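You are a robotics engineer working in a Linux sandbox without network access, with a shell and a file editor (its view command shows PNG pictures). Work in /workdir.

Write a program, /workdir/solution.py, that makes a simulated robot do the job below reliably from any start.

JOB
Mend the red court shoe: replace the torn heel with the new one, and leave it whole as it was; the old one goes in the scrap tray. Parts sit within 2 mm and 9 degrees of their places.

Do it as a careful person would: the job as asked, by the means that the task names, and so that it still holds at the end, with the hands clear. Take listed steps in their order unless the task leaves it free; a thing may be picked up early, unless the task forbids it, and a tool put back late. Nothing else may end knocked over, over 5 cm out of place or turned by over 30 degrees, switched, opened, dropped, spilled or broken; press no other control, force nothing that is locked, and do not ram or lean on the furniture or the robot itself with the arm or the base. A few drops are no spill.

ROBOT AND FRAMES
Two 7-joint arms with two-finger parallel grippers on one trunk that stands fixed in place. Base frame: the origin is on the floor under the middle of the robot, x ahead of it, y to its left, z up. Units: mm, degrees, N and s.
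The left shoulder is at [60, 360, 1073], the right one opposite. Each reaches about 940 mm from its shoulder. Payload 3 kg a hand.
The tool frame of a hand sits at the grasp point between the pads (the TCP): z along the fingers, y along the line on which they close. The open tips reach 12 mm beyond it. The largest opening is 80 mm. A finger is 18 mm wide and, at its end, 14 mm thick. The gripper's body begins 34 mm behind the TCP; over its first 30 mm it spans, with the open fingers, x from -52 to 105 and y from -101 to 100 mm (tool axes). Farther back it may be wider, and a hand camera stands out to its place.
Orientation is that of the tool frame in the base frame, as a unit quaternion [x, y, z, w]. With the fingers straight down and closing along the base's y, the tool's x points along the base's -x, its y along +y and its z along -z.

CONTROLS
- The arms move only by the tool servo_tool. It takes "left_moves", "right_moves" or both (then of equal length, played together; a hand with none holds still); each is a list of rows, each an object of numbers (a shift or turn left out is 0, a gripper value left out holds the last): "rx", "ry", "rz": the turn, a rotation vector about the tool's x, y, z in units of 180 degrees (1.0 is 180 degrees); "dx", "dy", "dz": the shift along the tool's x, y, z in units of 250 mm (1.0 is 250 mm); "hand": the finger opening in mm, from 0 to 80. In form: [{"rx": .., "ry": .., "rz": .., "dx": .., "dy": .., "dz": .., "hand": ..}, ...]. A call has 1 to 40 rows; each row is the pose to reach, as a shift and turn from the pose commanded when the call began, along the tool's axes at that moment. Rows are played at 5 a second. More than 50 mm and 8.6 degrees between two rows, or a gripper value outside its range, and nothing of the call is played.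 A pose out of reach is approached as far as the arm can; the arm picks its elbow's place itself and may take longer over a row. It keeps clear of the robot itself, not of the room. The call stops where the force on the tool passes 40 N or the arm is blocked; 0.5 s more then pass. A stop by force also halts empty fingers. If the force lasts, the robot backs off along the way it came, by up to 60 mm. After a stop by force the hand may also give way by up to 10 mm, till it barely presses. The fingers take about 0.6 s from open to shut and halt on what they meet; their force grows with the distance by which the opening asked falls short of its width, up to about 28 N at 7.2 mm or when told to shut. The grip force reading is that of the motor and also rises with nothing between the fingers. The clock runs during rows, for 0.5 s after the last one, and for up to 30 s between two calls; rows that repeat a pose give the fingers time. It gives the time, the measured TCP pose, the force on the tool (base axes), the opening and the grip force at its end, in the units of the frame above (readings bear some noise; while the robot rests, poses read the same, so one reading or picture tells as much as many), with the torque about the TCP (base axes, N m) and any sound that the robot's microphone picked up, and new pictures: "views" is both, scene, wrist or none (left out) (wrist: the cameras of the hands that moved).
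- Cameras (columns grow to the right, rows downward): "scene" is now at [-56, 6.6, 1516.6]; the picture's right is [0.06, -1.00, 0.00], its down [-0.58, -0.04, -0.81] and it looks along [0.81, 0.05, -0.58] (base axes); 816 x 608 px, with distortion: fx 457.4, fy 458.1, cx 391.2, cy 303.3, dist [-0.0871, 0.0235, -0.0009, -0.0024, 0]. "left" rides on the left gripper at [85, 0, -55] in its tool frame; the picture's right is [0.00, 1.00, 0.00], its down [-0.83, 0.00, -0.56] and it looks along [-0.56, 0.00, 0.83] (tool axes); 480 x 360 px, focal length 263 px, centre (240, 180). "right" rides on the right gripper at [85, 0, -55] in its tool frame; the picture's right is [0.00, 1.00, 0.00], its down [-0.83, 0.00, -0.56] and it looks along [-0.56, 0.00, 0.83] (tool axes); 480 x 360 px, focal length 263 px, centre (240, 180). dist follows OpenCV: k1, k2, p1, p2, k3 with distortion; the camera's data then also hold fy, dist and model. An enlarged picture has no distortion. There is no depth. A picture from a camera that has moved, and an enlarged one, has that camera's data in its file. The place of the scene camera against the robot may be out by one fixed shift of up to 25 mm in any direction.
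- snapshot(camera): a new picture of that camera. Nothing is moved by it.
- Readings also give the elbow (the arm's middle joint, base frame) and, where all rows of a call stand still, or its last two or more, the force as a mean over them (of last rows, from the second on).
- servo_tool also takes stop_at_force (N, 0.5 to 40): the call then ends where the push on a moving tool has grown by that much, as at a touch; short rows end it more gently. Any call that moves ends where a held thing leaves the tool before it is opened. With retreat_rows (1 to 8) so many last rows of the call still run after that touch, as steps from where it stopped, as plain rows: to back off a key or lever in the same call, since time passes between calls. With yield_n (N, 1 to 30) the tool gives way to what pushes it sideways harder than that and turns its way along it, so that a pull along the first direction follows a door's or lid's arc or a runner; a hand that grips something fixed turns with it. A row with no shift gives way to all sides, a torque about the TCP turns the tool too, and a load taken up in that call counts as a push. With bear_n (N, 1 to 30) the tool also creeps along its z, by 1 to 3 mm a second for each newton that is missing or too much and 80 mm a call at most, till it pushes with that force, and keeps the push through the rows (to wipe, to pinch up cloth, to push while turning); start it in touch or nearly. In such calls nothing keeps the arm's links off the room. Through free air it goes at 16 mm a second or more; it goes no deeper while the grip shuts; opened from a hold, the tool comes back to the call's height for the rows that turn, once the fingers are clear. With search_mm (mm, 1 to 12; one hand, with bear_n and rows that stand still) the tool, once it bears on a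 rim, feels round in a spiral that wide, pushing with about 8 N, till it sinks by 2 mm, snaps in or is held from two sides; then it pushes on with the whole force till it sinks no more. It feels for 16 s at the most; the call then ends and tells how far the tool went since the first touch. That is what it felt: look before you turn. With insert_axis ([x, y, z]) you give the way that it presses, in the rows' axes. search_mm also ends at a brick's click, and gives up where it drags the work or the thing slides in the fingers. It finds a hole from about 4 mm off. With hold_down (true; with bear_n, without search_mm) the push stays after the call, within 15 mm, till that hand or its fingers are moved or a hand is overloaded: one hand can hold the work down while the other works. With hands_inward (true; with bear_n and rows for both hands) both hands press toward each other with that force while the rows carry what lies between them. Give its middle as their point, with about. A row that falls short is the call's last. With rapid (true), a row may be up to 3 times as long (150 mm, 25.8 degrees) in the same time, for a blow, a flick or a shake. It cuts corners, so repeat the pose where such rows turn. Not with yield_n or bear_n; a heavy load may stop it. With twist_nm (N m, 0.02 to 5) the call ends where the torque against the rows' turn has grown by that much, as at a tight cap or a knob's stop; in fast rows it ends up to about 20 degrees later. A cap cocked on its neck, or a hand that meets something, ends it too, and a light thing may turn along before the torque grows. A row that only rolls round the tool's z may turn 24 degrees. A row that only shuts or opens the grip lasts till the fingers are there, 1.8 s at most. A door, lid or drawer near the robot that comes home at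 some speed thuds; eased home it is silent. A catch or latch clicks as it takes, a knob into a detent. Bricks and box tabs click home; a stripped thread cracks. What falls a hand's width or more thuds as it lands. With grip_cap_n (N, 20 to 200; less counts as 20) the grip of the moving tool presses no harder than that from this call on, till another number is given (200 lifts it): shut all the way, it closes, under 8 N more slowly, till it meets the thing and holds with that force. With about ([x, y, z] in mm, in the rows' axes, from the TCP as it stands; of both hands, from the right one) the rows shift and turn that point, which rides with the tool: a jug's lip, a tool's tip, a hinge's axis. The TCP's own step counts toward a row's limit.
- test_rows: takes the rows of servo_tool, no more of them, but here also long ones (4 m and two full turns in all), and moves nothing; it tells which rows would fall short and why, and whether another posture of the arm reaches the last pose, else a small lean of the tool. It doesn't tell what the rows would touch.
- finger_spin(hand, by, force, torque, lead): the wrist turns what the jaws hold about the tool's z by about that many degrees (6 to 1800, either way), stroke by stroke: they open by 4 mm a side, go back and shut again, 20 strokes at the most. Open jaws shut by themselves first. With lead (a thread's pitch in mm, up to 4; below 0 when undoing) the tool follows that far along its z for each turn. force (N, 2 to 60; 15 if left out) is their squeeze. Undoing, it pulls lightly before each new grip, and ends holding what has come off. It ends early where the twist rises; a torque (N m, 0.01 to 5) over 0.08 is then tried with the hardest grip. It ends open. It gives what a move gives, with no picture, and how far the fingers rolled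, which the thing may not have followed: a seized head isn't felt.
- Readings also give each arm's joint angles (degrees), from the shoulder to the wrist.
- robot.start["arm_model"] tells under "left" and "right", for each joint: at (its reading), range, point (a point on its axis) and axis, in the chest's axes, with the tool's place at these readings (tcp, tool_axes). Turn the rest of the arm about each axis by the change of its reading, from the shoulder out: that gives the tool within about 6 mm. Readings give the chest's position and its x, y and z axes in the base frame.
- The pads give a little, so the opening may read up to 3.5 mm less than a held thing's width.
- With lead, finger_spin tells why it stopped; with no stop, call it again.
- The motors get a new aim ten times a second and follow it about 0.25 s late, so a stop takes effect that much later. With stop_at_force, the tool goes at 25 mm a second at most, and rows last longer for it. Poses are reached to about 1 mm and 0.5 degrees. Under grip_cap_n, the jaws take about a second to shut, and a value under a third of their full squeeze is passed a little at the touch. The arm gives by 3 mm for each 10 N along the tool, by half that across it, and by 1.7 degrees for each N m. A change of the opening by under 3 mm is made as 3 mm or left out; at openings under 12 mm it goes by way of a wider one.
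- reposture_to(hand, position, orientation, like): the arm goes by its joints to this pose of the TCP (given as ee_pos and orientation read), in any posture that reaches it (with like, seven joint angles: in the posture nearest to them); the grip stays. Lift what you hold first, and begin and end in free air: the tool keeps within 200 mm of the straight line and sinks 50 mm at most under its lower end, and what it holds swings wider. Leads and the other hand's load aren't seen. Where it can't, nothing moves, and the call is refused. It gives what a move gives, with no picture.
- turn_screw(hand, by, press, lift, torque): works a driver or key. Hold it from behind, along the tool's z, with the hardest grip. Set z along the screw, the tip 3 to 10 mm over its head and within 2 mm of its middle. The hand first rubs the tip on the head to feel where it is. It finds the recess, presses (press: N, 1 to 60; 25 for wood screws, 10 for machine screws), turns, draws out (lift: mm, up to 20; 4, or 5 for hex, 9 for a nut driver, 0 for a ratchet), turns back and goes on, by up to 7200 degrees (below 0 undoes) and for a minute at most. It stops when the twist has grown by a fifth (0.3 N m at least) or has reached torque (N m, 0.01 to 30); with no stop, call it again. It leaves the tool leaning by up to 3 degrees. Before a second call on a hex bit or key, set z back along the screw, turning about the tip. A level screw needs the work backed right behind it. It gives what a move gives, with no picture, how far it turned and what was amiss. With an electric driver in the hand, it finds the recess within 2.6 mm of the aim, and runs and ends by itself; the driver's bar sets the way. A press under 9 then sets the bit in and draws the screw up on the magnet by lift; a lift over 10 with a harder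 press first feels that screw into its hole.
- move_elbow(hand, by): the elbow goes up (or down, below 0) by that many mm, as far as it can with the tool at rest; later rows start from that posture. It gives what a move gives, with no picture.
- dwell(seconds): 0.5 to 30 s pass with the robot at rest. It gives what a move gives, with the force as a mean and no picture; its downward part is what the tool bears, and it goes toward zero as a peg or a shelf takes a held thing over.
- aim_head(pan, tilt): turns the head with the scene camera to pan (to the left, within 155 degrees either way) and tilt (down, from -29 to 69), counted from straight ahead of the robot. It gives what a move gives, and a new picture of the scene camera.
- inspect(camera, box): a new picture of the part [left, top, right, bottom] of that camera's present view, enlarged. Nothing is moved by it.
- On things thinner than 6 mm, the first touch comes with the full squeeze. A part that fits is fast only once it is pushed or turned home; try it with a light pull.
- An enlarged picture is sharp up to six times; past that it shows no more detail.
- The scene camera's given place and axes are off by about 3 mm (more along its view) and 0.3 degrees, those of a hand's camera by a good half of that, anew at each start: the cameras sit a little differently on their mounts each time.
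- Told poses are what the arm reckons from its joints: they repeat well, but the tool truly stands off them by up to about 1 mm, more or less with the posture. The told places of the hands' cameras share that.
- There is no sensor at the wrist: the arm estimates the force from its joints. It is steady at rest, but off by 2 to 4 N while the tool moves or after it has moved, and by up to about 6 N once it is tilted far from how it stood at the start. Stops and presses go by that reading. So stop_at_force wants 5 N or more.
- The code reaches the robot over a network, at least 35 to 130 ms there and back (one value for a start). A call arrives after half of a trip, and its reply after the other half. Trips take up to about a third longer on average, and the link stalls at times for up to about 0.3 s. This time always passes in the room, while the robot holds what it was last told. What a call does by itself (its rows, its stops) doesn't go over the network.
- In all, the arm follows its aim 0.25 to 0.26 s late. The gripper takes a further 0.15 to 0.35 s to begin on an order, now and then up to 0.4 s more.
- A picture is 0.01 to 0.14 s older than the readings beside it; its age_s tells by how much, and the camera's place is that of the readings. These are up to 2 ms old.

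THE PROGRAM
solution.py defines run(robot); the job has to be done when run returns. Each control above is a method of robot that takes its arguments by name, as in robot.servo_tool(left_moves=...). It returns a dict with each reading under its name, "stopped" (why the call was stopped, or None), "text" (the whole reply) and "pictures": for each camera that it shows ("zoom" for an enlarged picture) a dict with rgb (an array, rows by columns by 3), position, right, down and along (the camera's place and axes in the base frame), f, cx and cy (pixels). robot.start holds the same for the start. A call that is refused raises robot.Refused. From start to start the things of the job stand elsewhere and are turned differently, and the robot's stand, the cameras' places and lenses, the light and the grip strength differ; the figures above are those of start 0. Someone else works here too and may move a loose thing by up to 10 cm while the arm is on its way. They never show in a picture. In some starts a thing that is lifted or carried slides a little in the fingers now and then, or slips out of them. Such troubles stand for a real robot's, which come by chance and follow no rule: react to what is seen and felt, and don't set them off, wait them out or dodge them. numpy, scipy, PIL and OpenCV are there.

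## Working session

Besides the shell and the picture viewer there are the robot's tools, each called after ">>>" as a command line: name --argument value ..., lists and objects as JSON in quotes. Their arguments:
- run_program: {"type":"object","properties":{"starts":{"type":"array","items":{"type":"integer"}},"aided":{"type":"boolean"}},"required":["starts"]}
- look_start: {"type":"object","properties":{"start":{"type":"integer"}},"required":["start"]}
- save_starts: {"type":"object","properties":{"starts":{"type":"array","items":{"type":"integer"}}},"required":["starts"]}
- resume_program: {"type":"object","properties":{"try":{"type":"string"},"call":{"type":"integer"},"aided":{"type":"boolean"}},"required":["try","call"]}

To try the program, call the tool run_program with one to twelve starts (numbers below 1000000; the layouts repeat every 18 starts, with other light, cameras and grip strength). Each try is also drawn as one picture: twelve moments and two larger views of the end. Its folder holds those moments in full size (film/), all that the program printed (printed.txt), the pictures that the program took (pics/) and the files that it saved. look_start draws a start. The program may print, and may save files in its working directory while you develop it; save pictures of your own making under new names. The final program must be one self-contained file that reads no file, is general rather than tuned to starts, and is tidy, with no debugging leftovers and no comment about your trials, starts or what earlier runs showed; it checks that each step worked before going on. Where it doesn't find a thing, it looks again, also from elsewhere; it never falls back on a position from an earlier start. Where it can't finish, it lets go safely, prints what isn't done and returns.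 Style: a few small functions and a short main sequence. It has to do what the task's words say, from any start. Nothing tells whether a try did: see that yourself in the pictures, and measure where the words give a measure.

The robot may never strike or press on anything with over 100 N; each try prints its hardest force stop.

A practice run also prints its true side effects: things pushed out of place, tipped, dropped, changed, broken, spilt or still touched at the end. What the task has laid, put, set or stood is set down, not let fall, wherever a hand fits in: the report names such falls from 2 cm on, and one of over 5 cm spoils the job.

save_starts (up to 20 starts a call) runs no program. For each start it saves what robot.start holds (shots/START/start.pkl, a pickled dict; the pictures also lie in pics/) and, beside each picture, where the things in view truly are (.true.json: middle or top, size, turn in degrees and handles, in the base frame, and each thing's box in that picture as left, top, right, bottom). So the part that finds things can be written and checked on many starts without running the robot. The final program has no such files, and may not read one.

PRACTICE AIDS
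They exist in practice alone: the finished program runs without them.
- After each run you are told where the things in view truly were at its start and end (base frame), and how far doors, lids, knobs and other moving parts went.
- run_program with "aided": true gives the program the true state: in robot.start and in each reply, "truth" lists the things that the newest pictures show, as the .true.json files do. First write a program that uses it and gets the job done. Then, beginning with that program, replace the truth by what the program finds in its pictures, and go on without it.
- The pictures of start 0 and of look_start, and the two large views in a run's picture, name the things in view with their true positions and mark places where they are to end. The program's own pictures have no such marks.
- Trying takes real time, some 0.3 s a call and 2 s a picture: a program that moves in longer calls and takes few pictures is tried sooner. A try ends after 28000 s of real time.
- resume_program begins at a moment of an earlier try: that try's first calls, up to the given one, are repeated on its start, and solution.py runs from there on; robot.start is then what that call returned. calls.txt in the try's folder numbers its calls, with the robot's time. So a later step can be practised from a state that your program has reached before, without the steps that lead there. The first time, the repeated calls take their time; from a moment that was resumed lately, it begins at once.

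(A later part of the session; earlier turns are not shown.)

```bash
cd /workdir; ls; ls src dev; wc -l src/*.py; cat dev/build.sh; cat src/a_geom.py
```

```text
__pycache__
dev
pics
runs
shots
solution.py
src
start0
dev:
base.py
build.sh
drop.py
e1.py
e2.py
e3.py
e4.py
e5.py
e6.py
e7.py
fits.sh
lib.py
mk.sh
mont.py
ortho.py
shape.py
show.sh
src_v1
sub.py
sum.py
t_fing.py
t_hand.py
t_plan.py
t_scene.py
t_tray.py
vis0.py
wrap.py
x1.py
x2.py
x3.py
x4.py

src:
a_geom.py
b_vision.py
c_arm.py
d_shop.py
e_job.py
  157 src/a_geom.py
  177 src/b_vision.py
  153 src/c_arm.py
  142 src/d_shop.py
  306 src/e_job.py
  935 total
#!/bin/bash
cd /workdir
cat src/[a-z]_*.py > solution.py
[ "$1" = dev ] && cat dev/wrap.py >> solution.py
[ -n "$2" ] && cat "$2" >> solution.py
python3 -m py_compile solution.py && wc -l solution.py
"""Replace the torn heel of the court shoe.

One hand holds the shoe down while the other pulls the heel tip and parks it in the drilled block.
The torn heel goes into the scrap tray, the new one goes over the post, and the tip is clicked in again.
Things are found by matching the outlines of their shapes with the edges in the pictures.
Poses are 4 x 4 matrices in the base frame; lengths are in mm, angles in degrees.
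"""
from itertools import product

import cv2
import numpy as np
from numpy.linalg import inv, norm
from scipy.ndimage import map_coordinates
from scipy.spatial.transform import Rotation


class Trouble(Exception):
    """The job cannot go on."""


class Setback(Trouble):
    """Something is not as it was taken to be: look again and repeat the step."""


# ---------------------------------------------------------------- poses

ALL_ROUND = range(0, 360, 15)


def frame(at=(0, 0, 0), yaw=0, pitch=0, roll=0):
    pose = np.eye(4)
    pose[:3, :3] = Rotation.from_euler("ZYX", [yaw, pitch, roll], degrees=True).as_matrix()
    pose[:3, 3] = at
    return pose


def carry(pose, points):
    return np.asarray(points, float) @ pose[:3, :3].T + pose[:3, 3]


def shifted(pose, by):
    return np.c_[pose[:, :3], pose[:, 3] + np.r_[by, 0]]


def lifted(pose, height):
    return shifted(pose, (0, 0, height))


def yaw_of(pose, axis=0):
    return np.degrees(np.arctan2(pose[1, axis], pose[0, axis]))


def tilt_of(pose):
    return np.degrees(np.arccos(np.clip(pose[2, 2], -1, 1)))


def apart(one, other):
    """The distance and the angle between two poses."""
    step = inv(one) @ other
    return norm(step[:3, 3]), np.degrees(Rotation.from_matrix(step[:3, :3]).magnitude())


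def near(one, other, distance, angle=180):
    return all(np.less_equal(apart(one, other), (distance, angle)))


# ---------------------------------------------------------------- shapes

def oblong(length, width, z, x=0, y=0):
    return np.array([(x + a * length / 2, y + b * width / 2, z) for a, b in ((1, 1), (-1, 1), (-1, -1), (1, -1))])


def rounded(length, width, radius, z, x=0):
    corners = oblong(length - 2 * radius, width - 2 * radius, z, x)
    turns = np.radians(np.add.outer([0, 90, 180, 270], [0, 30, 60, 90])).ravel()
    return corners.repeat(4, 0) + radius * np.c_[np.cos(turns), np.sin(turns), 0 * turns]


def disc(diameter, z, x=0):
    turns = np.arange(16) * np.pi / 8
    return (x, 0, z) + diameter / 2 * np.c_[np.cos(turns), np.sin(turns), 0 * turns]


def dee(front, back, half, z):
    """The section of a heel: flat towards +x, round at the back."""
    turns = np.linspace(-np.pi / 2, np.pi / 2, 15)
    x = back + 0.72 * (front - back) * (1 - np.abs(np.cos(turns)) ** 0.77)
    y = half * np.sign(turns) * np.abs(np.sin(turns)) ** 0.77
    return np.c_[np.r_[x, front, front], np.r_[y, half, -half], np.full(17, z)]


def flare(depth):
    wide = 15 * (depth / HEEL_HEIGHT) ** 1.7
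    return dee(13.3 + 1.05 * wide, -12.6 - wide, 13 + wide, -depth)


def box(low, high, **turn):
    return frame(**turn), low, high


class Shape:
    """How a thing looks, how it may lie, where it is held and what the hands keep clear of.

    Its layers are listed from the top down. A layer is a stack of rings and a tint: the weights of red,
    green and blue by which it outshines what lies around it. Searches go in steps of the grain.
    Rests are the tilts at which it can lie, each with the height of its lowest point over the bench.
    """

    def __init__(self, name, layers, grain, boxes=(), rests=((0, 0),), handle=None, width=None):
        self.name, self.layers, self.grain, self.boxes = name, layers, grain, boxes
        self.rests, self.handle, self.width = rests, handle, width
        self.corners = np.concatenate([ring for rings, _ in layers for ring in rings])
        self.middle = (self.corners.min(0) + self.corners.max(0)) / 2
        self.size = norm(self.corners - self.middle, axis=1).max() + 4

    def resting(self, pose, point):
        """The pose, shifted so that the thing rests over the point."""
        return shifted(pose, point - np.r_[carry(pose, self.middle)[:2], carry(pose, self.corners)[:, 2].min()])


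RED, GREEN, BLACK, LIGHT = (1, -1, 0), (-1.5, 1.5, 0), (-0.6, -0.4, 0), (0.3, 0.3, 0.4)
WOOD, PALE, GREY, DULL, UNSEEN = (0.6, 0.6, 0), (0, 0, 1), (-3, 0, 3), (-1, 0, 0), (0, 0, 0)

BENCH = 850        # rough height of a bench: close looks give the real one
SEAT_HEIGHT = 157  # from the bench to the heel's top; the seat is the frame there, with x towards the toe
HEEL_HEIGHT, TRAY_HEIGHT, HEAD_HEIGHT, PIN_LENGTH = 46, 28, 8.3, 12

HEEL_RINGS = [flare(depth) for depth in np.linspace(0, HEEL_HEIGHT, 7)]
HEAD_RINGS = [dee(13.2, -12.7, 13, 0), dee(13.2, -12.7, 13, 7.3), dee(12.4, -11.9, 12.2, HEAD_HEIGHT)]
PIN_RINGS = [disc(3.8, 0), disc(3.8, 2.5 - PIN_LENGTH), disc(0.8, -PIN_LENGTH)]
HOLLOW = ([oblong(12.7, 8.7, 0)], DULL)
HEEL_BUILD = dict(grain=3, boxes=[box((-28, -28, -HEEL_HEIGHT), (29, 28, 0))], rests=((0, 0), (108, 0)),
                  handle=(0, 0, -4.5), width=29)

HEEL = Shape("new heel", [HOLLOW, (HEEL_RINGS, RED)], **HEEL_BUILD)
TORN = Shape("torn heel", [HOLLOW, (HEEL_RINGS, (1.5, -0.5, 0))], **HEEL_BUILD)
TIP = Shape("heel tip", [(HEAD_RINGS, BLACK), (PIN_RINGS, LIGHT)], 2, [box((-13, -13, 0), (13, 13, HEAD_HEIGHT))],
            rests=((0, 12), (43, 0), (180, 0), (90, 0)), handle=(0, 0, 5), width=25)
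HEAD = Shape("heel tip's head", [(HEAD_RINGS, BLACK)], 1.5)
BORE = Shape("post's bore", [([disc(4.1, -0.3)], BLACK)], 0.4)
BLOCK = Shape("drilled block", [([disc(4.6, 0)], BLACK),
                                ([oblong(20.5, 20.5, 0), oblong(22, 22, -1), oblong(22, 22, -16)], PALE),
                                ([oblong(51.3, 51.3, -16), oblong(51.3, 51.3, -24)], WOOD)], 3,
              [box((-26, -26, -24), (26, 26, -16)), box((-11, -11, -16), (11, 11, 0))])
TRAY = Shape("scrap tray", [([rounded(150, 100, 10, 0)], GREY), ([oblong(140, 90, -TRAY_HEIGHT)], UNSEEN)], 5,
             [box((far - 5, -wide, -TRAY_HEIGHT), (far, wide, 0), yaw=yaw)
              for far, wide, yaw in ((75, 50, 0), (50, 75, 90), (75, 50, 180), (50, 75, 270))])
LEAFLET = Shape("leaflet", [([oblong(420, 0, z, y=-0.47 * z) for z in heights], tint)
                            for heights, tint in (((60, 265), UNSEEN), ((0, 60), PALE))], 4,
                [box((-213, -80, -5), (213, 5, 295), roll=25)])
STAND = Shape("shoe stand", [([disc(22, -60, 168), disc(22, -149, 168)], GREEN),
                             ([rounded(224, 74, 14, z, 90.5) for z in (-149, -SEAT_HEIGHT)], GREEN)], 5,
              [box((-7, -5, -50), (7, 5, 0)), box((-42, -37, -SEAT_HEIGHT), (60, 37, -40)),
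               box((-110, -42, -140), (0, 42, 0), at=(126, 0, 9), pitch=-30),
               box((120, -43, -SEAT_HEIGHT), (175, 43, 11)), box((175, -30, -SEAT_HEIGHT), (211, 30, 11))])
PADS = Shape("finger pads", [([oblong(19, 8.5, z, y=y) for z in (-4.9, 9)], BLACK) for y in (-44.7, 44.7)], 1.5)
```

```bash
cd /workdir; cat src/b_vision.py
```

```text
# ---------------------------------------------------------------- pictures

COMPASS = disc(2, 0)[::2, :2].T


def lens(picture):
    """The matrix that takes a ray to its pixel, times its depth."""
    return np.array([picture["f"] * picture["right"] + picture["cx"] * picture["along"],
                     picture["f"] * picture["down"] + picture["cy"] * picture["along"], picture["along"]])


def project(picture, points):
    pixels = (points - picture["position"]) @ lens(picture).T
    return pixels[..., :2] / pixels[..., 2:]


def pixel_size(picture, point):
    return (point - picture["position"]) @ picture["along"] / picture["f"]


def paint(mask, pixels):
    """Fill the hull of the pixels in the mask and give the indices of its corners."""
    corners = cv2.convexHull(pixels.astype(np.float32), returnPoints=False)[:, 0]
    cv2.fillConvexPoly(mask, np.round(pixels[corners] * 16).astype(np.int32), 1, shift=4)
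    return corners


def hide(picture, pose, corners):
    """Mark what lies behind the corners as out of sight."""
    paint(picture["hidden"], project(picture, carry(pose, corners)))


def outline(shape, pose, picture, hidden, gap):
    """Points along the visible outline (shape's frame), their outward normals in the picture and their tints."""
    covered = hidden.copy()
    last = np.array(covered.shape[::-1]) - 1
    found = []
    for rings, tint in shape.layers[::1 if carry(inv(pose), picture["position"])[2] > 0 else -1]:
        points, normals = [], []
        for k in range(max(1, len(rings) - 1)):
            corners = np.concatenate(rings[k:k + 2])
            pixels = project(picture, carry(pose, corners))
            a = paint(covered, pixels)
            b = np.roll(a, -1)
            ends = np.r_[0, np.cumsum(norm(corners[b] - corners[a], axis=1))]
            steps = np.linspace(0, ends[-1], max(12, int(ends[-1] / gap)), endpoint=False) + 0.1
            edge = np.searchsorted(ends, steps) - 1
            share = (steps - ends[edge]) / np.diff(ends)[edge]
            points.append(corners[a[edge]] + share[:, None] * (corners[b] - corners[a])[edge])
            outward = (pixels[b] - pixels[a])[edge] @ [[0, -1], [1, 0]]
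            normals.append(outward / norm(outward, axis=1, keepdims=True))
        points, normals = np.concatenate(points), np.concatenate(normals)
        beside = np.round(project(picture, carry(pose, points)) + 2 * normals).astype(int)
        seen = ((beside > 3) & (beside < last - 3)).all(1) & any(tint)
        seen[seen] = covered[beside[seen, 1], beside[seen, 0]] == 0
        found.append(np.c_[points, normals, np.tile(tint, (len(points), 1))][seen])
    return np.split(np.concatenate(found), [3, 5], axis=1)


def search(shape, picture, guesses, radius):
    """Slide each guessed pose over its level plane; give the best match with the edges and its score (up to 1)."""
    shrink = min(1, 2 * pixel_size(picture, np.mean(guesses, 0)[:3, 3]) / shape.grain)
    small = cv2.resize(picture["rgb"].astype(np.float32), None, fx=shrink, fy=shrink, interpolation=cv2.INTER_AREA)
    logs = cv2.GaussianBlur(np.log(small + 12), (0, 0), 1.3)
    shown = 1 - cv2.resize(picture["hidden"], logs.shape[1::-1], interpolation=cv2.INTER_NEAREST)
    fields = {}
    for tint in {tint for _, tint in shape.layers}:
        slopes = np.dstack(np.gradient(logs @ np.float32(tint))[::-1])
        fields[tint] = -slopes * (shown / (norm(slopes, axis=2) + 0.04))[..., None]
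    steps = np.arange(-radius, radius + 0.1, shape.grain)
    shifts = np.array(list(product(steps, steps, [0])))
    small_lens = np.array([[shrink, 0, shrink / 2 - 0.5], [0, shrink, shrink / 2 - 0.5], [0, 0, 1]]) @ lens(picture)
    moves = np.float32(small_lens @ shifts.T)[:, None]
    best, nothing = (guesses[0], 0), np.zeros_like(picture["hidden"])
    for guess in guesses:
        points, normals, tints = outline(shape, guess, picture, nothing, 1.5 * shape.grain)
        rays = np.float32(small_lens @ (carry(guess, points) - picture["position"]).T)[..., None]
        matches = np.zeros((len(points), len(shifts)), np.float32)
        for tint in {tuple(tint) for tint in tints}:
            own = (tints == tint).all(1)
            columns, rows, depths = rays[:, own] + moves
            falls = cv2.remap(fields[tint], columns / depths, rows / depths, cv2.INTER_NEAREST)
            matches[own] = (falls @ np.float32(normals[own, :, None]))[..., 0]
        facing = np.float32(np.maximum(normals @ COMPASS, 0) ** 4)
        weakest_side = ((facing / (facing.sum(0) + 0.1)).T @ matches).min(0)
        scores = (matches.sum(0) / max(len(points), 12) + weakest_side) / 2
        if scores.max() > best[1]:
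            best = shifted(guess, shifts[scores.argmax()]), scores.max()
    return best


def find_edges(picture, pixels, normals, tints, reach):
    """How far along its normal the strongest edge lies from each pixel, and its strength."""
    steps = np.arange(-reach - 5, reach + 6)
    where = np.moveaxis(pixels[:, None] + steps[:, None] * normals[:, None], -1, 0)[::-1]
    colours = np.stack([map_coordinates(plane, where, order=1, mode="nearest") for plane in picture["planes"]], -1)
    falls = (colours[:, 2:-4] - colours[:, 4:-2])
    levels = (colours[:, :-6] + colours[:, 6:]) / 2 + 12
    each = np.arange(len(pixels))
    strength = np.einsum("nsc,nc->ns", falls / levels, tints)[:, 2:-2]
    inside = np.einsum("nsc,nc->ns", np.log(colours[:, 2:-8] + 12), tints)
    for tint in np.unique(tints, axis=0):  # an edge counts less where its inner side lacks the layer's usual tint
        own = (tints == tint).all(1)
        usual = np.median(inside[each, strength.argmax(1)][own])
        strength[own] *= np.exp(3 * np.minimum(inside[own] - usual, 0))
    peak = strength.argmax(1) + 2
    slope = np.einsum("nsc,nc->ns", falls, tints / levels[each, peak])
    peak += np.argmax([slope[each, peak + k] for k in (-1, 0, 1)], 0) - 1
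    before, top, after = (slope[each, peak + k] for k in (-1, 0, 1))
    between = np.clip((before - after) / (2 * np.minimum(before - 2 * top + after, -1e-6)), -1, 1)
    return steps[peak + 3] + between, top


def refine(shape, pose, pictures, slack, reach, axes):
    """Pull the pose onto the edges; give it with the share of the outline that lies on one.

    Slack tells how far the pose may be off along and about the x, y and z of the axes.
    """
    weights = np.diag(1 / np.square(slack))
    change = np.zeros(6)

    def changed(by):
        return axes @ frame(by[:3], *by[:2:-1]) @ inv(axes) @ pose

    for span in np.geomspace(reach, 0.6, 9):
        slopes, misses, trust, hits = [], [], [], []
        trials = [changed(change + 0.01 * step) for step in np.eye(7, 6)]
        for picture in pictures:
            size = pixel_size(picture, pose[:3, 3])
            points, normals, tints = outline(shape, trials[6], picture, picture["hidden"], shape.grain / 3)
            pixels = np.array([project(picture, carry(trial, points)) for trial in trials])
            offsets, strength = find_edges(picture, pixels[6], normals, tints, int(max(3, span / size)))
            slopes.append(((pixels[:6] - pixels[6]) * normals).sum(-1).T * size / 0.01)
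            misses.append(offsets * size)
            trust.append(np.clip(strength / 0.1, 0, 1) ** 2)
            hits.append((np.abs(offsets) < max(2, 0.5 / size)) & (strength > 0.03))
        slopes, misses, trust, hits = map(np.concatenate, (slopes, misses, trust, hits))
        if len(hits) < 8:
            return pose, 0
        step = np.zeros(6)
        for _ in range(5):
            weighted = slopes.T * trust / (1 + ((misses - slopes @ step) / (0.35 * span)) ** 2) / 0.4 ** 2
            step = np.linalg.solve(weighted @ slopes + weights, weighted @ misses - weights @ change)
        change += step
    return changed(change), hits.mean()


def match(shape, pictures, groups, radius):
    """The pose that suits the pictures best, starting from each group of guesses, and its merit (up to 1)."""
    best = groups[0][0], 0
    for guesses in groups:
        pose, score = search(shape, pictures[0], guesses, radius)
        height = shape.grain if len(pictures) > 1 else 0.01
        tilt = 10 if 5 < tilt_of(pose) < 175 else 0.01
        pose, share = refine(shape, pose, pictures, (15, 15, height, tilt, tilt, 10), 2 * shape.grain + 2,
                             frame(pose[:3, 3]))
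        if score * share > best[1]:
            best = pose, score * share
        if best[1] > 0.65:
            break
    return best


def enlarge(robot, name, camera, point, size):
    """An enlarged picture of what lies within the size around the point."""
    whole = np.array(camera["rgb"].shape[1::-1])
    half = whole / 2 * np.clip(2 * size / pixel_size(camera, point) / whole[1], 1 / 6, 1)
    middle = np.clip(project(camera, point), half, whole - half)
    box = [int(edge) for edge in np.r_[middle - half, middle + half]]
    picture = robot.inspect(camera=name, box=box)["pictures"]["zoom"]
    picture = dict(picture, **{key: np.array(picture[key], float) for key in ("position", "right", "down", "along")})
    picture["cx"], picture["cy"] = picture["cx"] - 0.5, picture["cy"] - 0.5
    picture["planes"] = np.moveaxis(cv2.GaussianBlur(picture["rgb"].astype(np.float32), (0, 0), 1.3), -1, 0)
    picture["hidden"] = np.zeros(picture["rgb"].shape[:2], np.uint8)
    return picture
```

```bash
cd /workdir; cat src/c_arm.py
```

```text
# ---------------------------------------------------------------- arms

DOWN = frame(pitch=180)  # fingers straight down, the hand's camera on the -x side
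FINGERTIP, CAMERA = 12.3, (85, 0, -55)
STRETCH, WRIST_HEIGHT, WRIST_OFFSET = 712, 207, 88  # shoulder to wrist; wrist behind and beside the TCP
HOVER = 45


def grip_at(point, turn=0, lean=12):
    """The tool's pose with the fingertips at the point, leaning towards its camera."""
    return frame(point, turn, -lean) @ DOWN @ frame((0, 0, -FINGERTIP))


def lean_of(grip):
    return np.degrees(np.arctan2(-grip[2, 0], -grip[2, 2]))


def lattice(low, high):
    return np.array(list(product(*(np.linspace(a, b, int((b - a) / 18) + 2) for a, b in zip(low, high)))))


HAND = np.concatenate([lattice((-32, -102, -100), (32, 102, -34)), lattice((-52, -30, -100), (-32, 30, -45)),
                       lattice((65, -22, -80), (105, 22, -35)), lattice((-52, -52, -280), (52, 52, -100))])
FINGERS = np.concatenate([lattice((-9, -40, -10), (9, 40, FINGERTIP)), lattice((-12, -55, -34), (12, 55, -20))])


class Arm:
    def __init__(self, robot, side):
        self.robot, self.side = robot, side
        self.sign = 1 if side == "left" else -1
        self.shoulder = np.array([60, 360 * self.sign, 1073])
        self.rest = grip_at((450, 380 * self.sign, 1180))
        self.mount = np.array(CAMERA, float)
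        self.load = self.in_hand = None
        self.read(robot.start)
        self.first_pose, self.first_picture = self.pose, robot.start["pictures"][side]

    def read(self, reply):
        self.pose = frame(reply[self.side + "_ee_pos"])
        self.pose[:3, :3] = Rotation.from_quat(reply[self.side + "_orientation"]).as_matrix()
        self.width, self.joints = reply[self.side + "_grip_width"], reply[self.side + "_joint angles"]

    def call(self, control, **arguments):
        """Use a control that moves the arm, and check that the load is still held."""
        try:
            reply = getattr(self.robot, control)(**arguments)
        except self.robot.Refused as refusal:
            raise Setback(f"the {self.side} arm cannot follow its way: {refusal}") from None
        self.read(reply)
        if self.load and self.width < 3:
            lost, self.load = self.load, None
            raise Setback(f"the {lost.name} slipped out of the {self.side} hand")
        return reply

    def wrist_turn(self, pose):
        """The hand's yaw at the middle of the wrist's range, and the pose's yaw counted from there."""
        out = pose[:3, 3] - self.shoulder
        middle = np.degrees(np.arctan2(out[1], out[0])) - 45 * self.sign
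        return middle, (yaw_of(pose @ DOWN) - middle + 180) % 360 - 180

    def stretch_left(self, pose):
        x, y, z = (self.shoulder - pose[:3, 3]) @ pose[:3, :3]
        return STRETCH - np.hypot(np.hypot(x, y) - WRIST_OFFSET, z + WRIST_HEIGHT)

    def spare_reach(self, pose):
        return min(self.stretch_left(pose), 158 - abs(self.wrist_turn(pose)[1]))

    def drawn_in(self, pose, margin=0):
        """The pose, shifted towards the shoulder till the margin is left to the arm's stretch."""
        way = self.shoulder - carry(pose, (0, 0, -WRIST_HEIGHT))
        return shifted(pose, max(0, margin - self.stretch_left(pose)) * way / norm(way))

    def line(self, start, end, step):
        """Poses from start to end, turning the way round that the wrist can go."""
        ends = []
        for pose in start, end:
            _, pitch, roll = Rotation.from_matrix((pose @ DOWN)[:3, :3]).as_euler("ZYX", degrees=True)
            ends.append(np.r_[pose[:3, 3], sum(self.wrist_turn(pose)), pitch, roll])
        way = np.abs(ends[1] - ends[0])
        count = int(max(norm(way[:3]) / step, way[3:].sum() / 7)) + 1
        return [self.drawn_in(frame(at[:3], *at[3:]) @ DOWN) for at in np.linspace(*ends, count + 1)[1:]]

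    def play(self, poses, opening=None, **options):
        """Play the poses as rows; tell whether the robot stopped on the way."""
        for first in range(0, len(poses), 36):
            rows = []
            for pose in poses[first:first + 36]:
                step = inv(self.pose) @ pose
                values = np.r_[step[:3, 3] / 250, Rotation.from_matrix(step[:3, :3]).as_rotvec() / np.pi]
                rows.append(dict(zip(("dx", "dy", "dz", "rx", "ry", "rz"), values.tolist())))
                if opening is not None:
                    rows[-1]["hand"] = opening
            if self.call("servo_tool", **{self.side + "_moves": rows + rows[-1:]}, **options)["stopped"]:
                return True
        return False

    def move(self, *goals, step=30, opening=None):
        """Go through free air."""
        poses = [pose for start, end in zip((self.pose,) + goals, goals) for pose in self.line(start, end, step)]
        if self.play(poses, opening) or not near(self.pose, poses[-1], 8, 5):
            if self.joints[3] < 30:
                self.bend_elbow()
            raise Setback(f"the {self.side} arm did not reach its goal")

    def bend_elbow(self):
        """Free an arm whose elbow has gone past straight."""
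        goal = self.drawn_in(lifted(self.pose, 20), 12)
        self.call("reposture_to", hand=self.side, position=goal[:3, 3].tolist(),
                  orientation=Rotation.from_matrix(goal[:3, :3]).as_quat().tolist(),
                  like=[*self.joints[:3], 55, *self.joints[4:]])

    def rise(self, height, step=10):
        """Shift the aim straight up or down, also against a load."""
        if self.play(self.line(self.pose, lifted(self.pose, height), step)):
            raise Setback(f"the {self.side} arm was stopped")

    def feel(self, goal, force=6, step=2):
        """Go slowly towards the goal; tell whether something was met."""
        return self.play(self.line(self.pose, goal, step), stop_at_force=force)

    def fingers(self, opening):
        self.play([self.pose] * 4, opening)

    def aim_for(self, goal):
        """The tool's pose that brings the held part to the goal."""
        return goal @ inv(self.in_hand)

    def look(self, point, size):
        """An enlarged picture from the hand's camera."""
        camera = dict(self.first_picture, position=carry(self.pose, self.mount))
        for axis in "right", "down", "along":
            camera[axis] = (self.pose @ inv(self.first_pose))[:3, :3] @ camera[axis]
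        return dict(enlarge(self.robot, self.side, camera, point, size), position=camera["position"])

    def look_past(self, point, size):
        """The same, with the fingers and their load marked as hiding the view."""
        picture = self.look(point, size)
        for side in -1, 1:
            y = side * (self.width / 2 + 7.5)
            hide(picture, self.pose, np.r_[oblong(21, 17, FINGERTIP, y=y), oblong(24, 32, -34, y=y + 7.5 * side)])
        if self.load:
            hide(picture, self.pose @ self.in_hand, 1.06 * self.load.corners)
        return picture

    def calibrate(self):
        """Measure where the hand's camera sits from its view of the open fingers."""
        self.move(self.rest, opening=80)
        picture = self.look(self.pose[:3, 3], PADS.size)
        seen, share = refine(PADS, self.pose, [picture], (3, 3, 3, 0.01, 0.01, 0.01), 7, self.pose)
        if share > 0.5:
            self.mount -= carry(inv(self.pose), seen[:3, 3])
```

```bash
cd /workdir; cat src/d_shop.py
```

```text
# ---------------------------------------------------------------- the workplace

LEAST_ROOM, AMPLE_ROOM = 4, 14


class Workplace:
    """The two arms, and what is known of the things on the bench."""

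    def __init__(self, robot):
        self.robot = robot
        self.arms = self.left, self.right = Arm(robot, "left"), Arm(robot, "right")
        self.scene_error = np.zeros(3)
        self.places = {}
        self.handled = None

    @property
    def seat(self):
        return self.places[STAND]

    @property
    def bench(self):
        return self.seat[2, 3] - SEAT_HEIGHT

    def on_bench(self, along, before):
        return carry(self.seat, (along, before, -SEAT_HEIGHT))

    def holder(self):
        return next((arm for arm in self.arms if arm.load), None)

    def clearance(self, points):
        """How far the points are from the things on the bench, other than the part being handled."""
        least = np.inf
        for shape, place in self.places.items():
            for pose, low, high in shape.boxes if shape is not self.handled else ():
                local = carry(inv(place @ pose), points)
                out = np.maximum(low - local, local - high)
                least = min(least, (norm(np.maximum(out, 0), axis=1) + np.minimum(out.max(1), 0)).min())
        return least

    def room(self, arm, pose, fingers=True):
        """The margin that an arm has at a pose, against obstacles and the end of its reach."""
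        hand = carry(pose, HAND)
        room = min(arm.spare_reach(pose) + 4, arm.spare_reach(lifted(pose, 60)) + 8, hand[:, 2].min() - self.bench)
        if room < -20:
            return room
        return min(room, self.clearance(hand), self.clearance(carry(pose, FINGERS)) + 6 if fingers else np.inf)

    def raised(self, pose):
        """The pose, lifted as far as the hand needs to be clear."""
        while self.clearance(carry(pose, np.r_[HAND, FINGERS])) < LEAST_ROOM:
            pose = lifted(pose, 15)
        return pose

    def travel(self, arm, goal, opening=None):
        """Go to the goal over the lowest level that is clear."""
        points = np.r_[HAND, FINGERS, carry(arm.in_hand, arm.load.corners) if arm.load else FINGERS]
        lowest = min(arm.pose[2, 3], goal[2, 3])
        for level in np.arange(lowest, max(lowest + 1, self.seat[2, 3] + 120), 10):
            start, end = (lifted(pose, max(0, level - pose[2, 3])) for pose in (arm.pose, goal))
            way = [carry(pose, points) for pose in [start] + arm.line(start, end, 20)]
            gaps = [min(self.clearance(there), there[:, 2].min() - self.bench) for there in way]
            if min(gaps) >= np.clip(min(gaps[0], gaps[-1]), LEAST_ROOM, AMPLE_ROOM):
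                break
        arm.move(start, end, goal, opening=opening)

    def withdraw(self, but=None):
        for arm in self.arms:
            if arm is not but and not near(arm.pose, arm.rest, 10, 10):
                self.travel(arm, arm.rest)

    def overview(self, point, size):
        """Turn the head to the point and enlarge what lies around it."""
        x, y, z = point - self.robot.start["pictures"]["scene"]["position"]
        reply = self.robot.aim_head(pan=np.degrees(np.arctan2(y, x)), tilt=np.degrees(np.arctan2(-z, np.hypot(x, y))))
        picture = enlarge(self.robot, "scene", reply["pictures"]["scene"], point, size)
        picture["position"] -= self.scene_error
        return picture

    def views(self):
        """Pictures of the bench, first from the head and then from the hands, each with the stretch it shows."""
        self.withdraw()
        for along, size in (100, 280), (-60, 170), (160, 170), (380, 200):
            yield self.overview(self.on_bench(along, 70), size), along, size
        for arm, along in (self.right, -100), (self.right, 60), (self.left, 220), (self.left, 380):
            self.withdraw(but=arm)
            self.travel(arm, grip_at(self.on_bench(along, 150) + (0, 0, 280)))
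            yield arm.look_past(self.on_bench(along, 60), 150), along, 100

    def guesses(self, shape, points, turns=ALL_ROUND):
        """The ways in which a thing may lie over the points of the bench, grouped by tilt."""
        return [[shape.resting(frame(yaw=turn, pitch=tilt) @ frame(yaw=roll), np.r_[point[:2], self.bench + height])
                 for point, turn, roll in product(points, turns, (0, 90, 180, 270) if tilt % 180 else (0,))]
                for tilt, height in shape.rests]

    def hide_known(self, picture):
        for shape, place in self.places.items():
            for pose, low, high in shape.boxes if shape is not LEAFLET else ():
                hide(picture, place @ pose, list(product(*zip(low, high))))

    def survey(self, *shapes):
        """Look for things on the bench, past those that are known, till all are seen well."""
        merits, found = dict.fromkeys(shapes, 0.12), {}
        for picture, along, size in self.views():
            self.hide_known(picture)
            tiles = [self.on_bench(along + x, 55) for x in np.arange(-1, 1.1, 1 if size < 250 else 0.67) * size]
            for shape in [shape for shape in shapes if merits[shape] < 0.3]:
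                pose, merit = match(shape, [picture], self.guesses(shape, tiles), 100)
                if merit > merits[shape]:
                    found[shape], merits[shape] = pose, merit
            if min(merits.values()) >= 0.3:
                break
        self.places.update(found)

    def place_of(self, shape):
        if shape not in self.places:
            self.survey(shape)
        if shape not in self.places:
            raise Trouble(f"the {shape.name} is not to be seen")
        return self.places[shape]

    def measure(self, arm, shape, groups, hover, radius):
        """A thing's pose from two close looks, the second from the hover pose; None if it is not there."""
        self.withdraw(but=arm)
        asides = [self.raised(lifted(hover, 20) @ frame((0, side, 0))) for side in (50, -50)]
        pictures = []
        for pose in max(asides, key=lambda aside: 9 * min(arm.spare_reach(aside), 0) - aside[2, 3]), self.raised(hover):
            self.travel(arm, pose)
            pictures.append(arm.look_past(carry(groups[0][0], shape.middle), shape.size + radius))
        pose, merit = match(shape, pictures, groups, radius)
        return pose if merit > 0.2 else None

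    def locate(self, arm, shape, hover):
        """Measure how a thing lies now; if it has gone, forget its place."""
        was = self.places[shape]
        groups = [[was]] + self.guesses(shape, [carry(was, shape.middle)], range(0, 360, 10))
        self.places[shape] = self.measure(arm, shape, groups, hover, 30)
        if self.places[shape] is None:
            del self.places[shape]
            raise Setback(f"the {shape.name} is not where it was")
        return self.places[shape]
```

```bash
cd /workdir; cat src/e_job.py
```

```text
# ---------------------------------------------------------------- handling

LEANS = 12, 21, -10, -30, -50
NUDGES = sorted(product((0, 1.7, -1.7, 3.4, -3.4), (0, 1.5, -1.5)), key=lambda by: np.hypot(by[0], 1.5 * by[1]))[:11]
SOLE_PRESS = frame((100, -4, 4), 180, roll=40) @ grip_at((0, 0, 0), lean=10)


def grip_on(part, pose, turn=0, lean=12):
    """A grip on the part's handle, in the part's frame, as deep as what lies under it allows."""
    handle = carry(pose, part.handle)
    floor = carry(pose, HEAD.corners if part is TIP else part.corners)[:, 2].min()
    depth = (handle[2] - floor - 1 - 9 * abs(np.sin(np.radians(lean)))) / np.cos(np.radians(lean))
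    heading = yaw_of(pose, 2 if 20 < tilt_of(pose) < 160 else 0)
    return inv(pose) @ grip_at(handle, heading + turn, lean) @ frame((0, 0, min(8, depth)))


def askew(grip):
    """Zero for fingers that close square to the part's sides."""
    return 1 - np.abs(grip[:2, 1]).max()


def across(grip, low, high):
    """Whether the fingers close across the part's axis, with a lean against it between low and high."""
    return abs(grip[2, 1]) < 0.15 and low < lean_of(grip) < high


def close_on(arm, part, pose, grip):
    """Come down around a part and close the fingers on it."""
    grasp = pose @ grip
    arm.move(lifted(grasp, 22), opening=2 * part.width)
    arm.feel(grasp)
    if near(arm.pose, grasp, 3):
        arm.fingers(0)
        if part.width - 8 < arm.width < part.width + 20:
            off_middle = carry(inv(arm.pose) @ pose, part.handle)[1]
            arm.load, arm.in_hand = part, shifted(inv(arm.pose) @ pose, (0, -off_middle, 0))
            return
        arm.fingers(2 * part.width)
    arm.rise(HOVER)
    raise Setback(f"the fingers did not get hold of the {part.name}")


def let_go(arm):
    part, arm.load = arm.load, None
    arm.fingers(max(2 * part.width, arm.width + 16))
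    arm.rise(HOVER, 15)


def placings(arm, points, leans):
    """The poses in which the held part can be put on the points, with the hand at these leans."""
    return [arm.load.resting(grip_at((0, 0, 0), turn, lean) @ arm.in_hand, point)
            for point, turn, lean in product(points, ALL_ROUND, leans)]


def best_goal(work, arm, goals, merit=lambda goal: AMPLE_ROOM):
    """The nearest of the goals for the held part that leave room for the hand and have merit."""
    def worth(goal):
        room = min(work.room(arm, arm.aim_for(goal)), AMPLE_ROOM)
        return (room if room < LEAST_ROOM else min(room, merit(goal))) - sum(apart(arm.pose, arm.aim_for(goal))) / 150

    goal = max(goals, key=worth)
    if work.room(arm, arm.aim_for(goal)) < 0:
        raise Trouble(f"there is no room to put the {arm.load.name} down")
    return goal


def set_down(work, arm, goal):
    """Carry the held part to the goal, lower it till it stands, and let it go."""
    work.travel(arm, lifted(arm.aim_for(goal), 30))
    work.places[arm.load] = goal
    if not arm.feel(lifted(arm.aim_for(goal), -15)):
        raise Setback(f"nothing bears the {arm.load.name}")
    let_go(arm)


def put_aside(work, arm, leans, **merit):
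    """Set the held part down on a free spot of the bench."""
    others = [(carry(pose, shape.middle), shape.size) for shape, pose in work.places.items()
              if shape not in (STAND, LEAFLET, arm.load)]
    spots = [work.on_bench(along, 120) for along in range(-20, 300, 30)] + [work.on_bench(320, 70)]
    spots = [spot for spot in spots if all(norm(spot - middle) > size + 45 for middle, size in others)]
    set_down(work, arm, best_goal(work, arm, placings(arm, spots, leans), **merit))


def fetch(work, part, suits):
    """Lift a part off the bench with an arm and grip that suit, and give the arm.

    Where none of these has room, the part is put on a better spot instead.
    """
    def room(option, pose):
        return work.room(option[0], pose @ option[1])

    def worth(option):
        return min(room(option, was), AMPLE_ROOM) - 40 * askew(option[1]) - abs(lean_of(was @ option[1]) - 12) / 20

    work.handled, was = part, work.place_of(part)
    options = [(arm, grip_on(part, was, turn, lean)) for arm, turn, lean in product(work.arms[::-1], ALL_ROUND, LEANS)]
    wanted = [option for option in options if suits(*option)]
    direct = [option for option in wanted if room(option, was) >= LEAST_ROOM]
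    arm, grip = max(direct or [option for option in options if abs(option[1][2, 1]) < 0.27], key=worth)
    pose = work.locate(arm, part, lifted(was @ grip, HOVER))
    if not near(pose, was, 8, 8):
        raise Setback(f"the {part.name} lies otherwise than it seemed")
    if not wanted or room((arm, grip), pose) < 0:
        raise Trouble(f"there is no room for a hand at the {part.name}")
    close_on(arm, part, pose, grip)
    arm.rise(HOVER + 20, 8)
    if direct:
        return arm
    put_aside(work, arm, [lean_of(arm.pose)], merit=lambda goal: max(room(option, goal) for option in wanted))
    raise Setback(f"the {part.name} is hard to get at")


def stand_up(work, part):
    """Turn a part that lies on its side till it tips onto its foot."""
    arm = fetch(work, part, lambda arm, grip: across(grip, -100, 70))
    leans = [lean for lean in (-65, -55, -45, 20, 33) if abs(lean - lean_of(inv(arm.in_hand))) < 42]
    put_aside(work, arm, leans, merit=lambda goal: AMPLE_ROOM - tilt_of(goal) / 10)
    raise Setback(f"the {part.name} keeps falling over")


def insert(work, arm, goal, depth, force=5):
    """Feel the held part onto or into its counterpart till it sinks in, and let it go."""
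    part, work.places[arm.load] = arm.load, goal
    for nudge in NUDGES:
        aim = shifted(arm.aim_for(goal), frame(yaw=yaw_of(arm.pose))[:3, :2] @ nudge)
        arm.move(lifted(aim, depth + 14), lifted(aim, depth + 8), step=8)
        if arm.feel(lifted(aim, -10), force, 1.3) and arm.pose[2, 3] - aim[2, 3] < 8.3:
            return let_go(arm)
        arm.move(lifted(aim, depth + 14), step=8)
    put_aside(work, arm, [lean_of(arm.pose)])
    raise Setback(f"the {part.name} does not go into its place")


def fetch_for_seat(work, part):
    """Take an upright part squarely, so that the hand has room at the shoe; give the arm and the seat as it sees it."""
    arm = work.holder() or fetch(work, part, lambda arm, grip: askew(grip) < 0.01 and across(grip, 10, 23)
                                 and work.room(arm, work.seat @ grip, fingers=False) >= 2 * LEAST_ROOM)
    hover = lifted(arm.aim_for(work.seat), 50 - part.corners[:, 2].min())
    bore = work.measure(arm, BORE, [[work.seat]], hover, 7)
    if bore is None:
        raise Setback("the post is not to be seen")
    return arm, shifted(work.seat, np.r_[(bore - work.seat)[:2, 3], 0])


def is_home(work, pose):
    return abs(pose[2, 3] - work.seat[2, 3]) < 2 and near(pose, work.seat, 6, 8)


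def is_on_shoe(work, part):
    return not work.holder() and part in work.places and near(work.places[part], work.seat, 15)


def look_at_tip(work, radius=6):
    """The pose of the tip on the shoe, home or not."""
    work.places.pop(TIP, None)
    hover = lifted(work.seat @ grip_at((0, 0, 0)), HOVER + 10)
    tip = work.measure(work.right, HEAD, [[work.seat], [lifted(work.seat, 6)]], hover, radius)
    if tip is None:
        raise Setback("the heel tip is not on the shoe")
    work.places[TIP] = tip
    return tip


def press_tip(work, tip):
    """Press on the tip's head with closed fingers."""
    right, press = work.right, tip @ grip_at((7, 0, HEAD_HEIGHT))
    right.move(lifted(press, 20), opening=0)
    right.fingers(0)
    right.feel(lifted(press, -30), 24, 1.3)
    right.move(lifted(press, HOVER), step=8)
    right.fingers(2 * TIP.width)


# ---------------------------------------------------------------- the job

def find_stand(work):
    """find the shoe's stand"""
    for arm in work.arms:
        arm.calibrate()
    for side in 0, 300, -300:
        picture = work.overview(np.array([700, side, BENCH + 50]), 300)
        guesses = [frame((x, side + y, BENCH + SEAT_HEIGHT), yaw)
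                   for x, y, yaw in product((600, 800), (-200, 0, 200), range(0, 360, 10))]
        seat, merit = match(STAND, [picture], [guesses], 100)
        if merit > 0.2:
            work.places = {STAND: seat, TORN: seat}
            work.hide_known(picture)
            guesses = [seat @ frame((along, -80, -SEAT_HEIGHT), yaw)
                       for along, yaw in product(range(0, 250, 50), (-4, 0, 4))]
            work.places[LEAFLET] = match(LEAFLET, [picture], [guesses], 36)[0]
            return work.survey(BLOCK, TRAY, HEEL)
    raise Trouble("the stand is not to be seen")


def find_seat(work):
    """find the shoe's heel"""
    seat = look_at_tip(work, 45)
    work.scene_error = (work.seat - seat)[:3, 3]
    work.places = {shape: shifted(pose, -work.scene_error) for shape, pose in work.places.items()}
    work.places.update({STAND: seat, TORN: seat, TIP: seat})


def pull_tip(work):
    """pull the tip out of the heel"""
    if not is_on_shoe(work, TIP):
        return
    left, right, work.handled = *work.arms, TIP
    tip, press = look_at_tip(work), work.seat @ SOLE_PRESS
    work.travel(left, lifted(press, 50), opening=0)
    left.move(lifted(press, 15))
    try:
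        if not left.feel(lifted(press, -15)):
            raise Setback("the left hand did not meet the sole")
        left.rise(-12, 2)
        close_on(right, TIP, tip, grip_on(TIP, tip))
        right.rise(30, 2)
    finally:
        left.rise(60)


def park_tip(work):
    """park the tip in the drilled block"""
    right = work.right
    if not right.load:
        if tilt_of(work.place_of(TIP)) > 135:
            raise Trouble("pin up")
        if tilt_of(work.place_of(TIP)) > 65:
            stand_up(work, TIP)
        fetch(work, TIP, lambda arm, grip: arm is right and across(grip, -45, 23))
    block = work.place_of(BLOCK)
    goal = best_goal(work, right, [frame(block[:3, 3], turn) for turn in ALL_ROUND])
    block = work.locate(right, BLOCK, lifted(right.aim_for(goal), HOVER))
    insert(work, right, frame(block[:3, 3], yaw_of(goal)), PIN_LENGTH)


def scrap_torn_heel(work):
    """put the torn heel into the scrap tray"""
    right = work.right
    work.place_of(TRAY)
    if is_on_shoe(work, TORN):
        work.handled, grip = TORN, grip_on(TORN, work.seat)
        work.travel(right, lifted(work.seat @ grip, HOVER))
        close_on(right, TORN, work.places.pop(TORN), grip)
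        work.places[TORN] = work.seat
        right.rise(HEEL_HEIGHT + 20, 6)
    elif not right.load:
        if all(np.abs(carry(inv(work.places[TRAY]) @ work.place_of(TORN), TORN.middle)) < (70, 45, 20)):
            return
        fetch(work, TORN, lambda arm, grip: arm is right and across(grip, -100, 100))
    goal = best_goal(work, right, placings(right, [carry(work.places[TRAY], (0, 0, 4 - TRAY_HEIGHT))], [12]))
    tray = work.locate(right, TRAY, lifted(right.aim_for(goal), HOVER + 40))
    set_down(work, right, TORN.resting(goal, carry(tray, (0, 0, 4 - TRAY_HEIGHT))))


def fit_new_heel(work):
    """put the new heel over the post"""
    if not work.holder() and tilt_of(work.place_of(HEEL)) > 60:
        stand_up(work, HEEL)
    arm, seat = fetch_for_seat(work, HEEL)
    insert(work, arm, seat, HEEL_HEIGHT)
    if not is_home(work, work.locate(arm, HEEL, arm.pose)):
        raise Setback("the new heel is not down on the sole")


def fit_tip(work):
    """click the tip into the new heel"""
    if not is_on_shoe(work, TIP):
        if not work.holder() and tilt_of(work.place_of(TIP)) > 20:
            park_tip(work)
        insert(work, *fetch_for_seat(work, TIP), PIN_LENGTH, force=8)
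    press_tip(work, look_at_tip(work))
    if not is_home(work, look_at_tip(work)):
        raise Setback("the heel tip is not home")


def clear_away(work):
    """take the hands away"""
    if work.holder():
        put_aside(work, work.holder(), LEANS)
    work.withdraw()


def attempt(work, step):
    """Repeat a step till it ends without a setback; tell whether it did."""
    for _ in range(12):
        try:
            step(work)
            return True
        except Trouble as trouble:
            print(f"Trying to {step.__doc__}: {trouble}.")
            if not isinstance(trouble, Setback):
                break
    return False


def run(robot):
    work = Workplace(robot)
    steps = [find_stand, find_seat, pull_tip, park_tip, scrap_torn_heel, fit_new_heel, fit_tip]
    while steps and attempt(work, steps[0]):
        steps.pop(0)
    if not attempt(work, clear_away):
        steps.append(clear_away)
    print("Not done: " + "; ".join(step.__doc__ for step in steps) + "." if steps else "The shoe is mended.")
```

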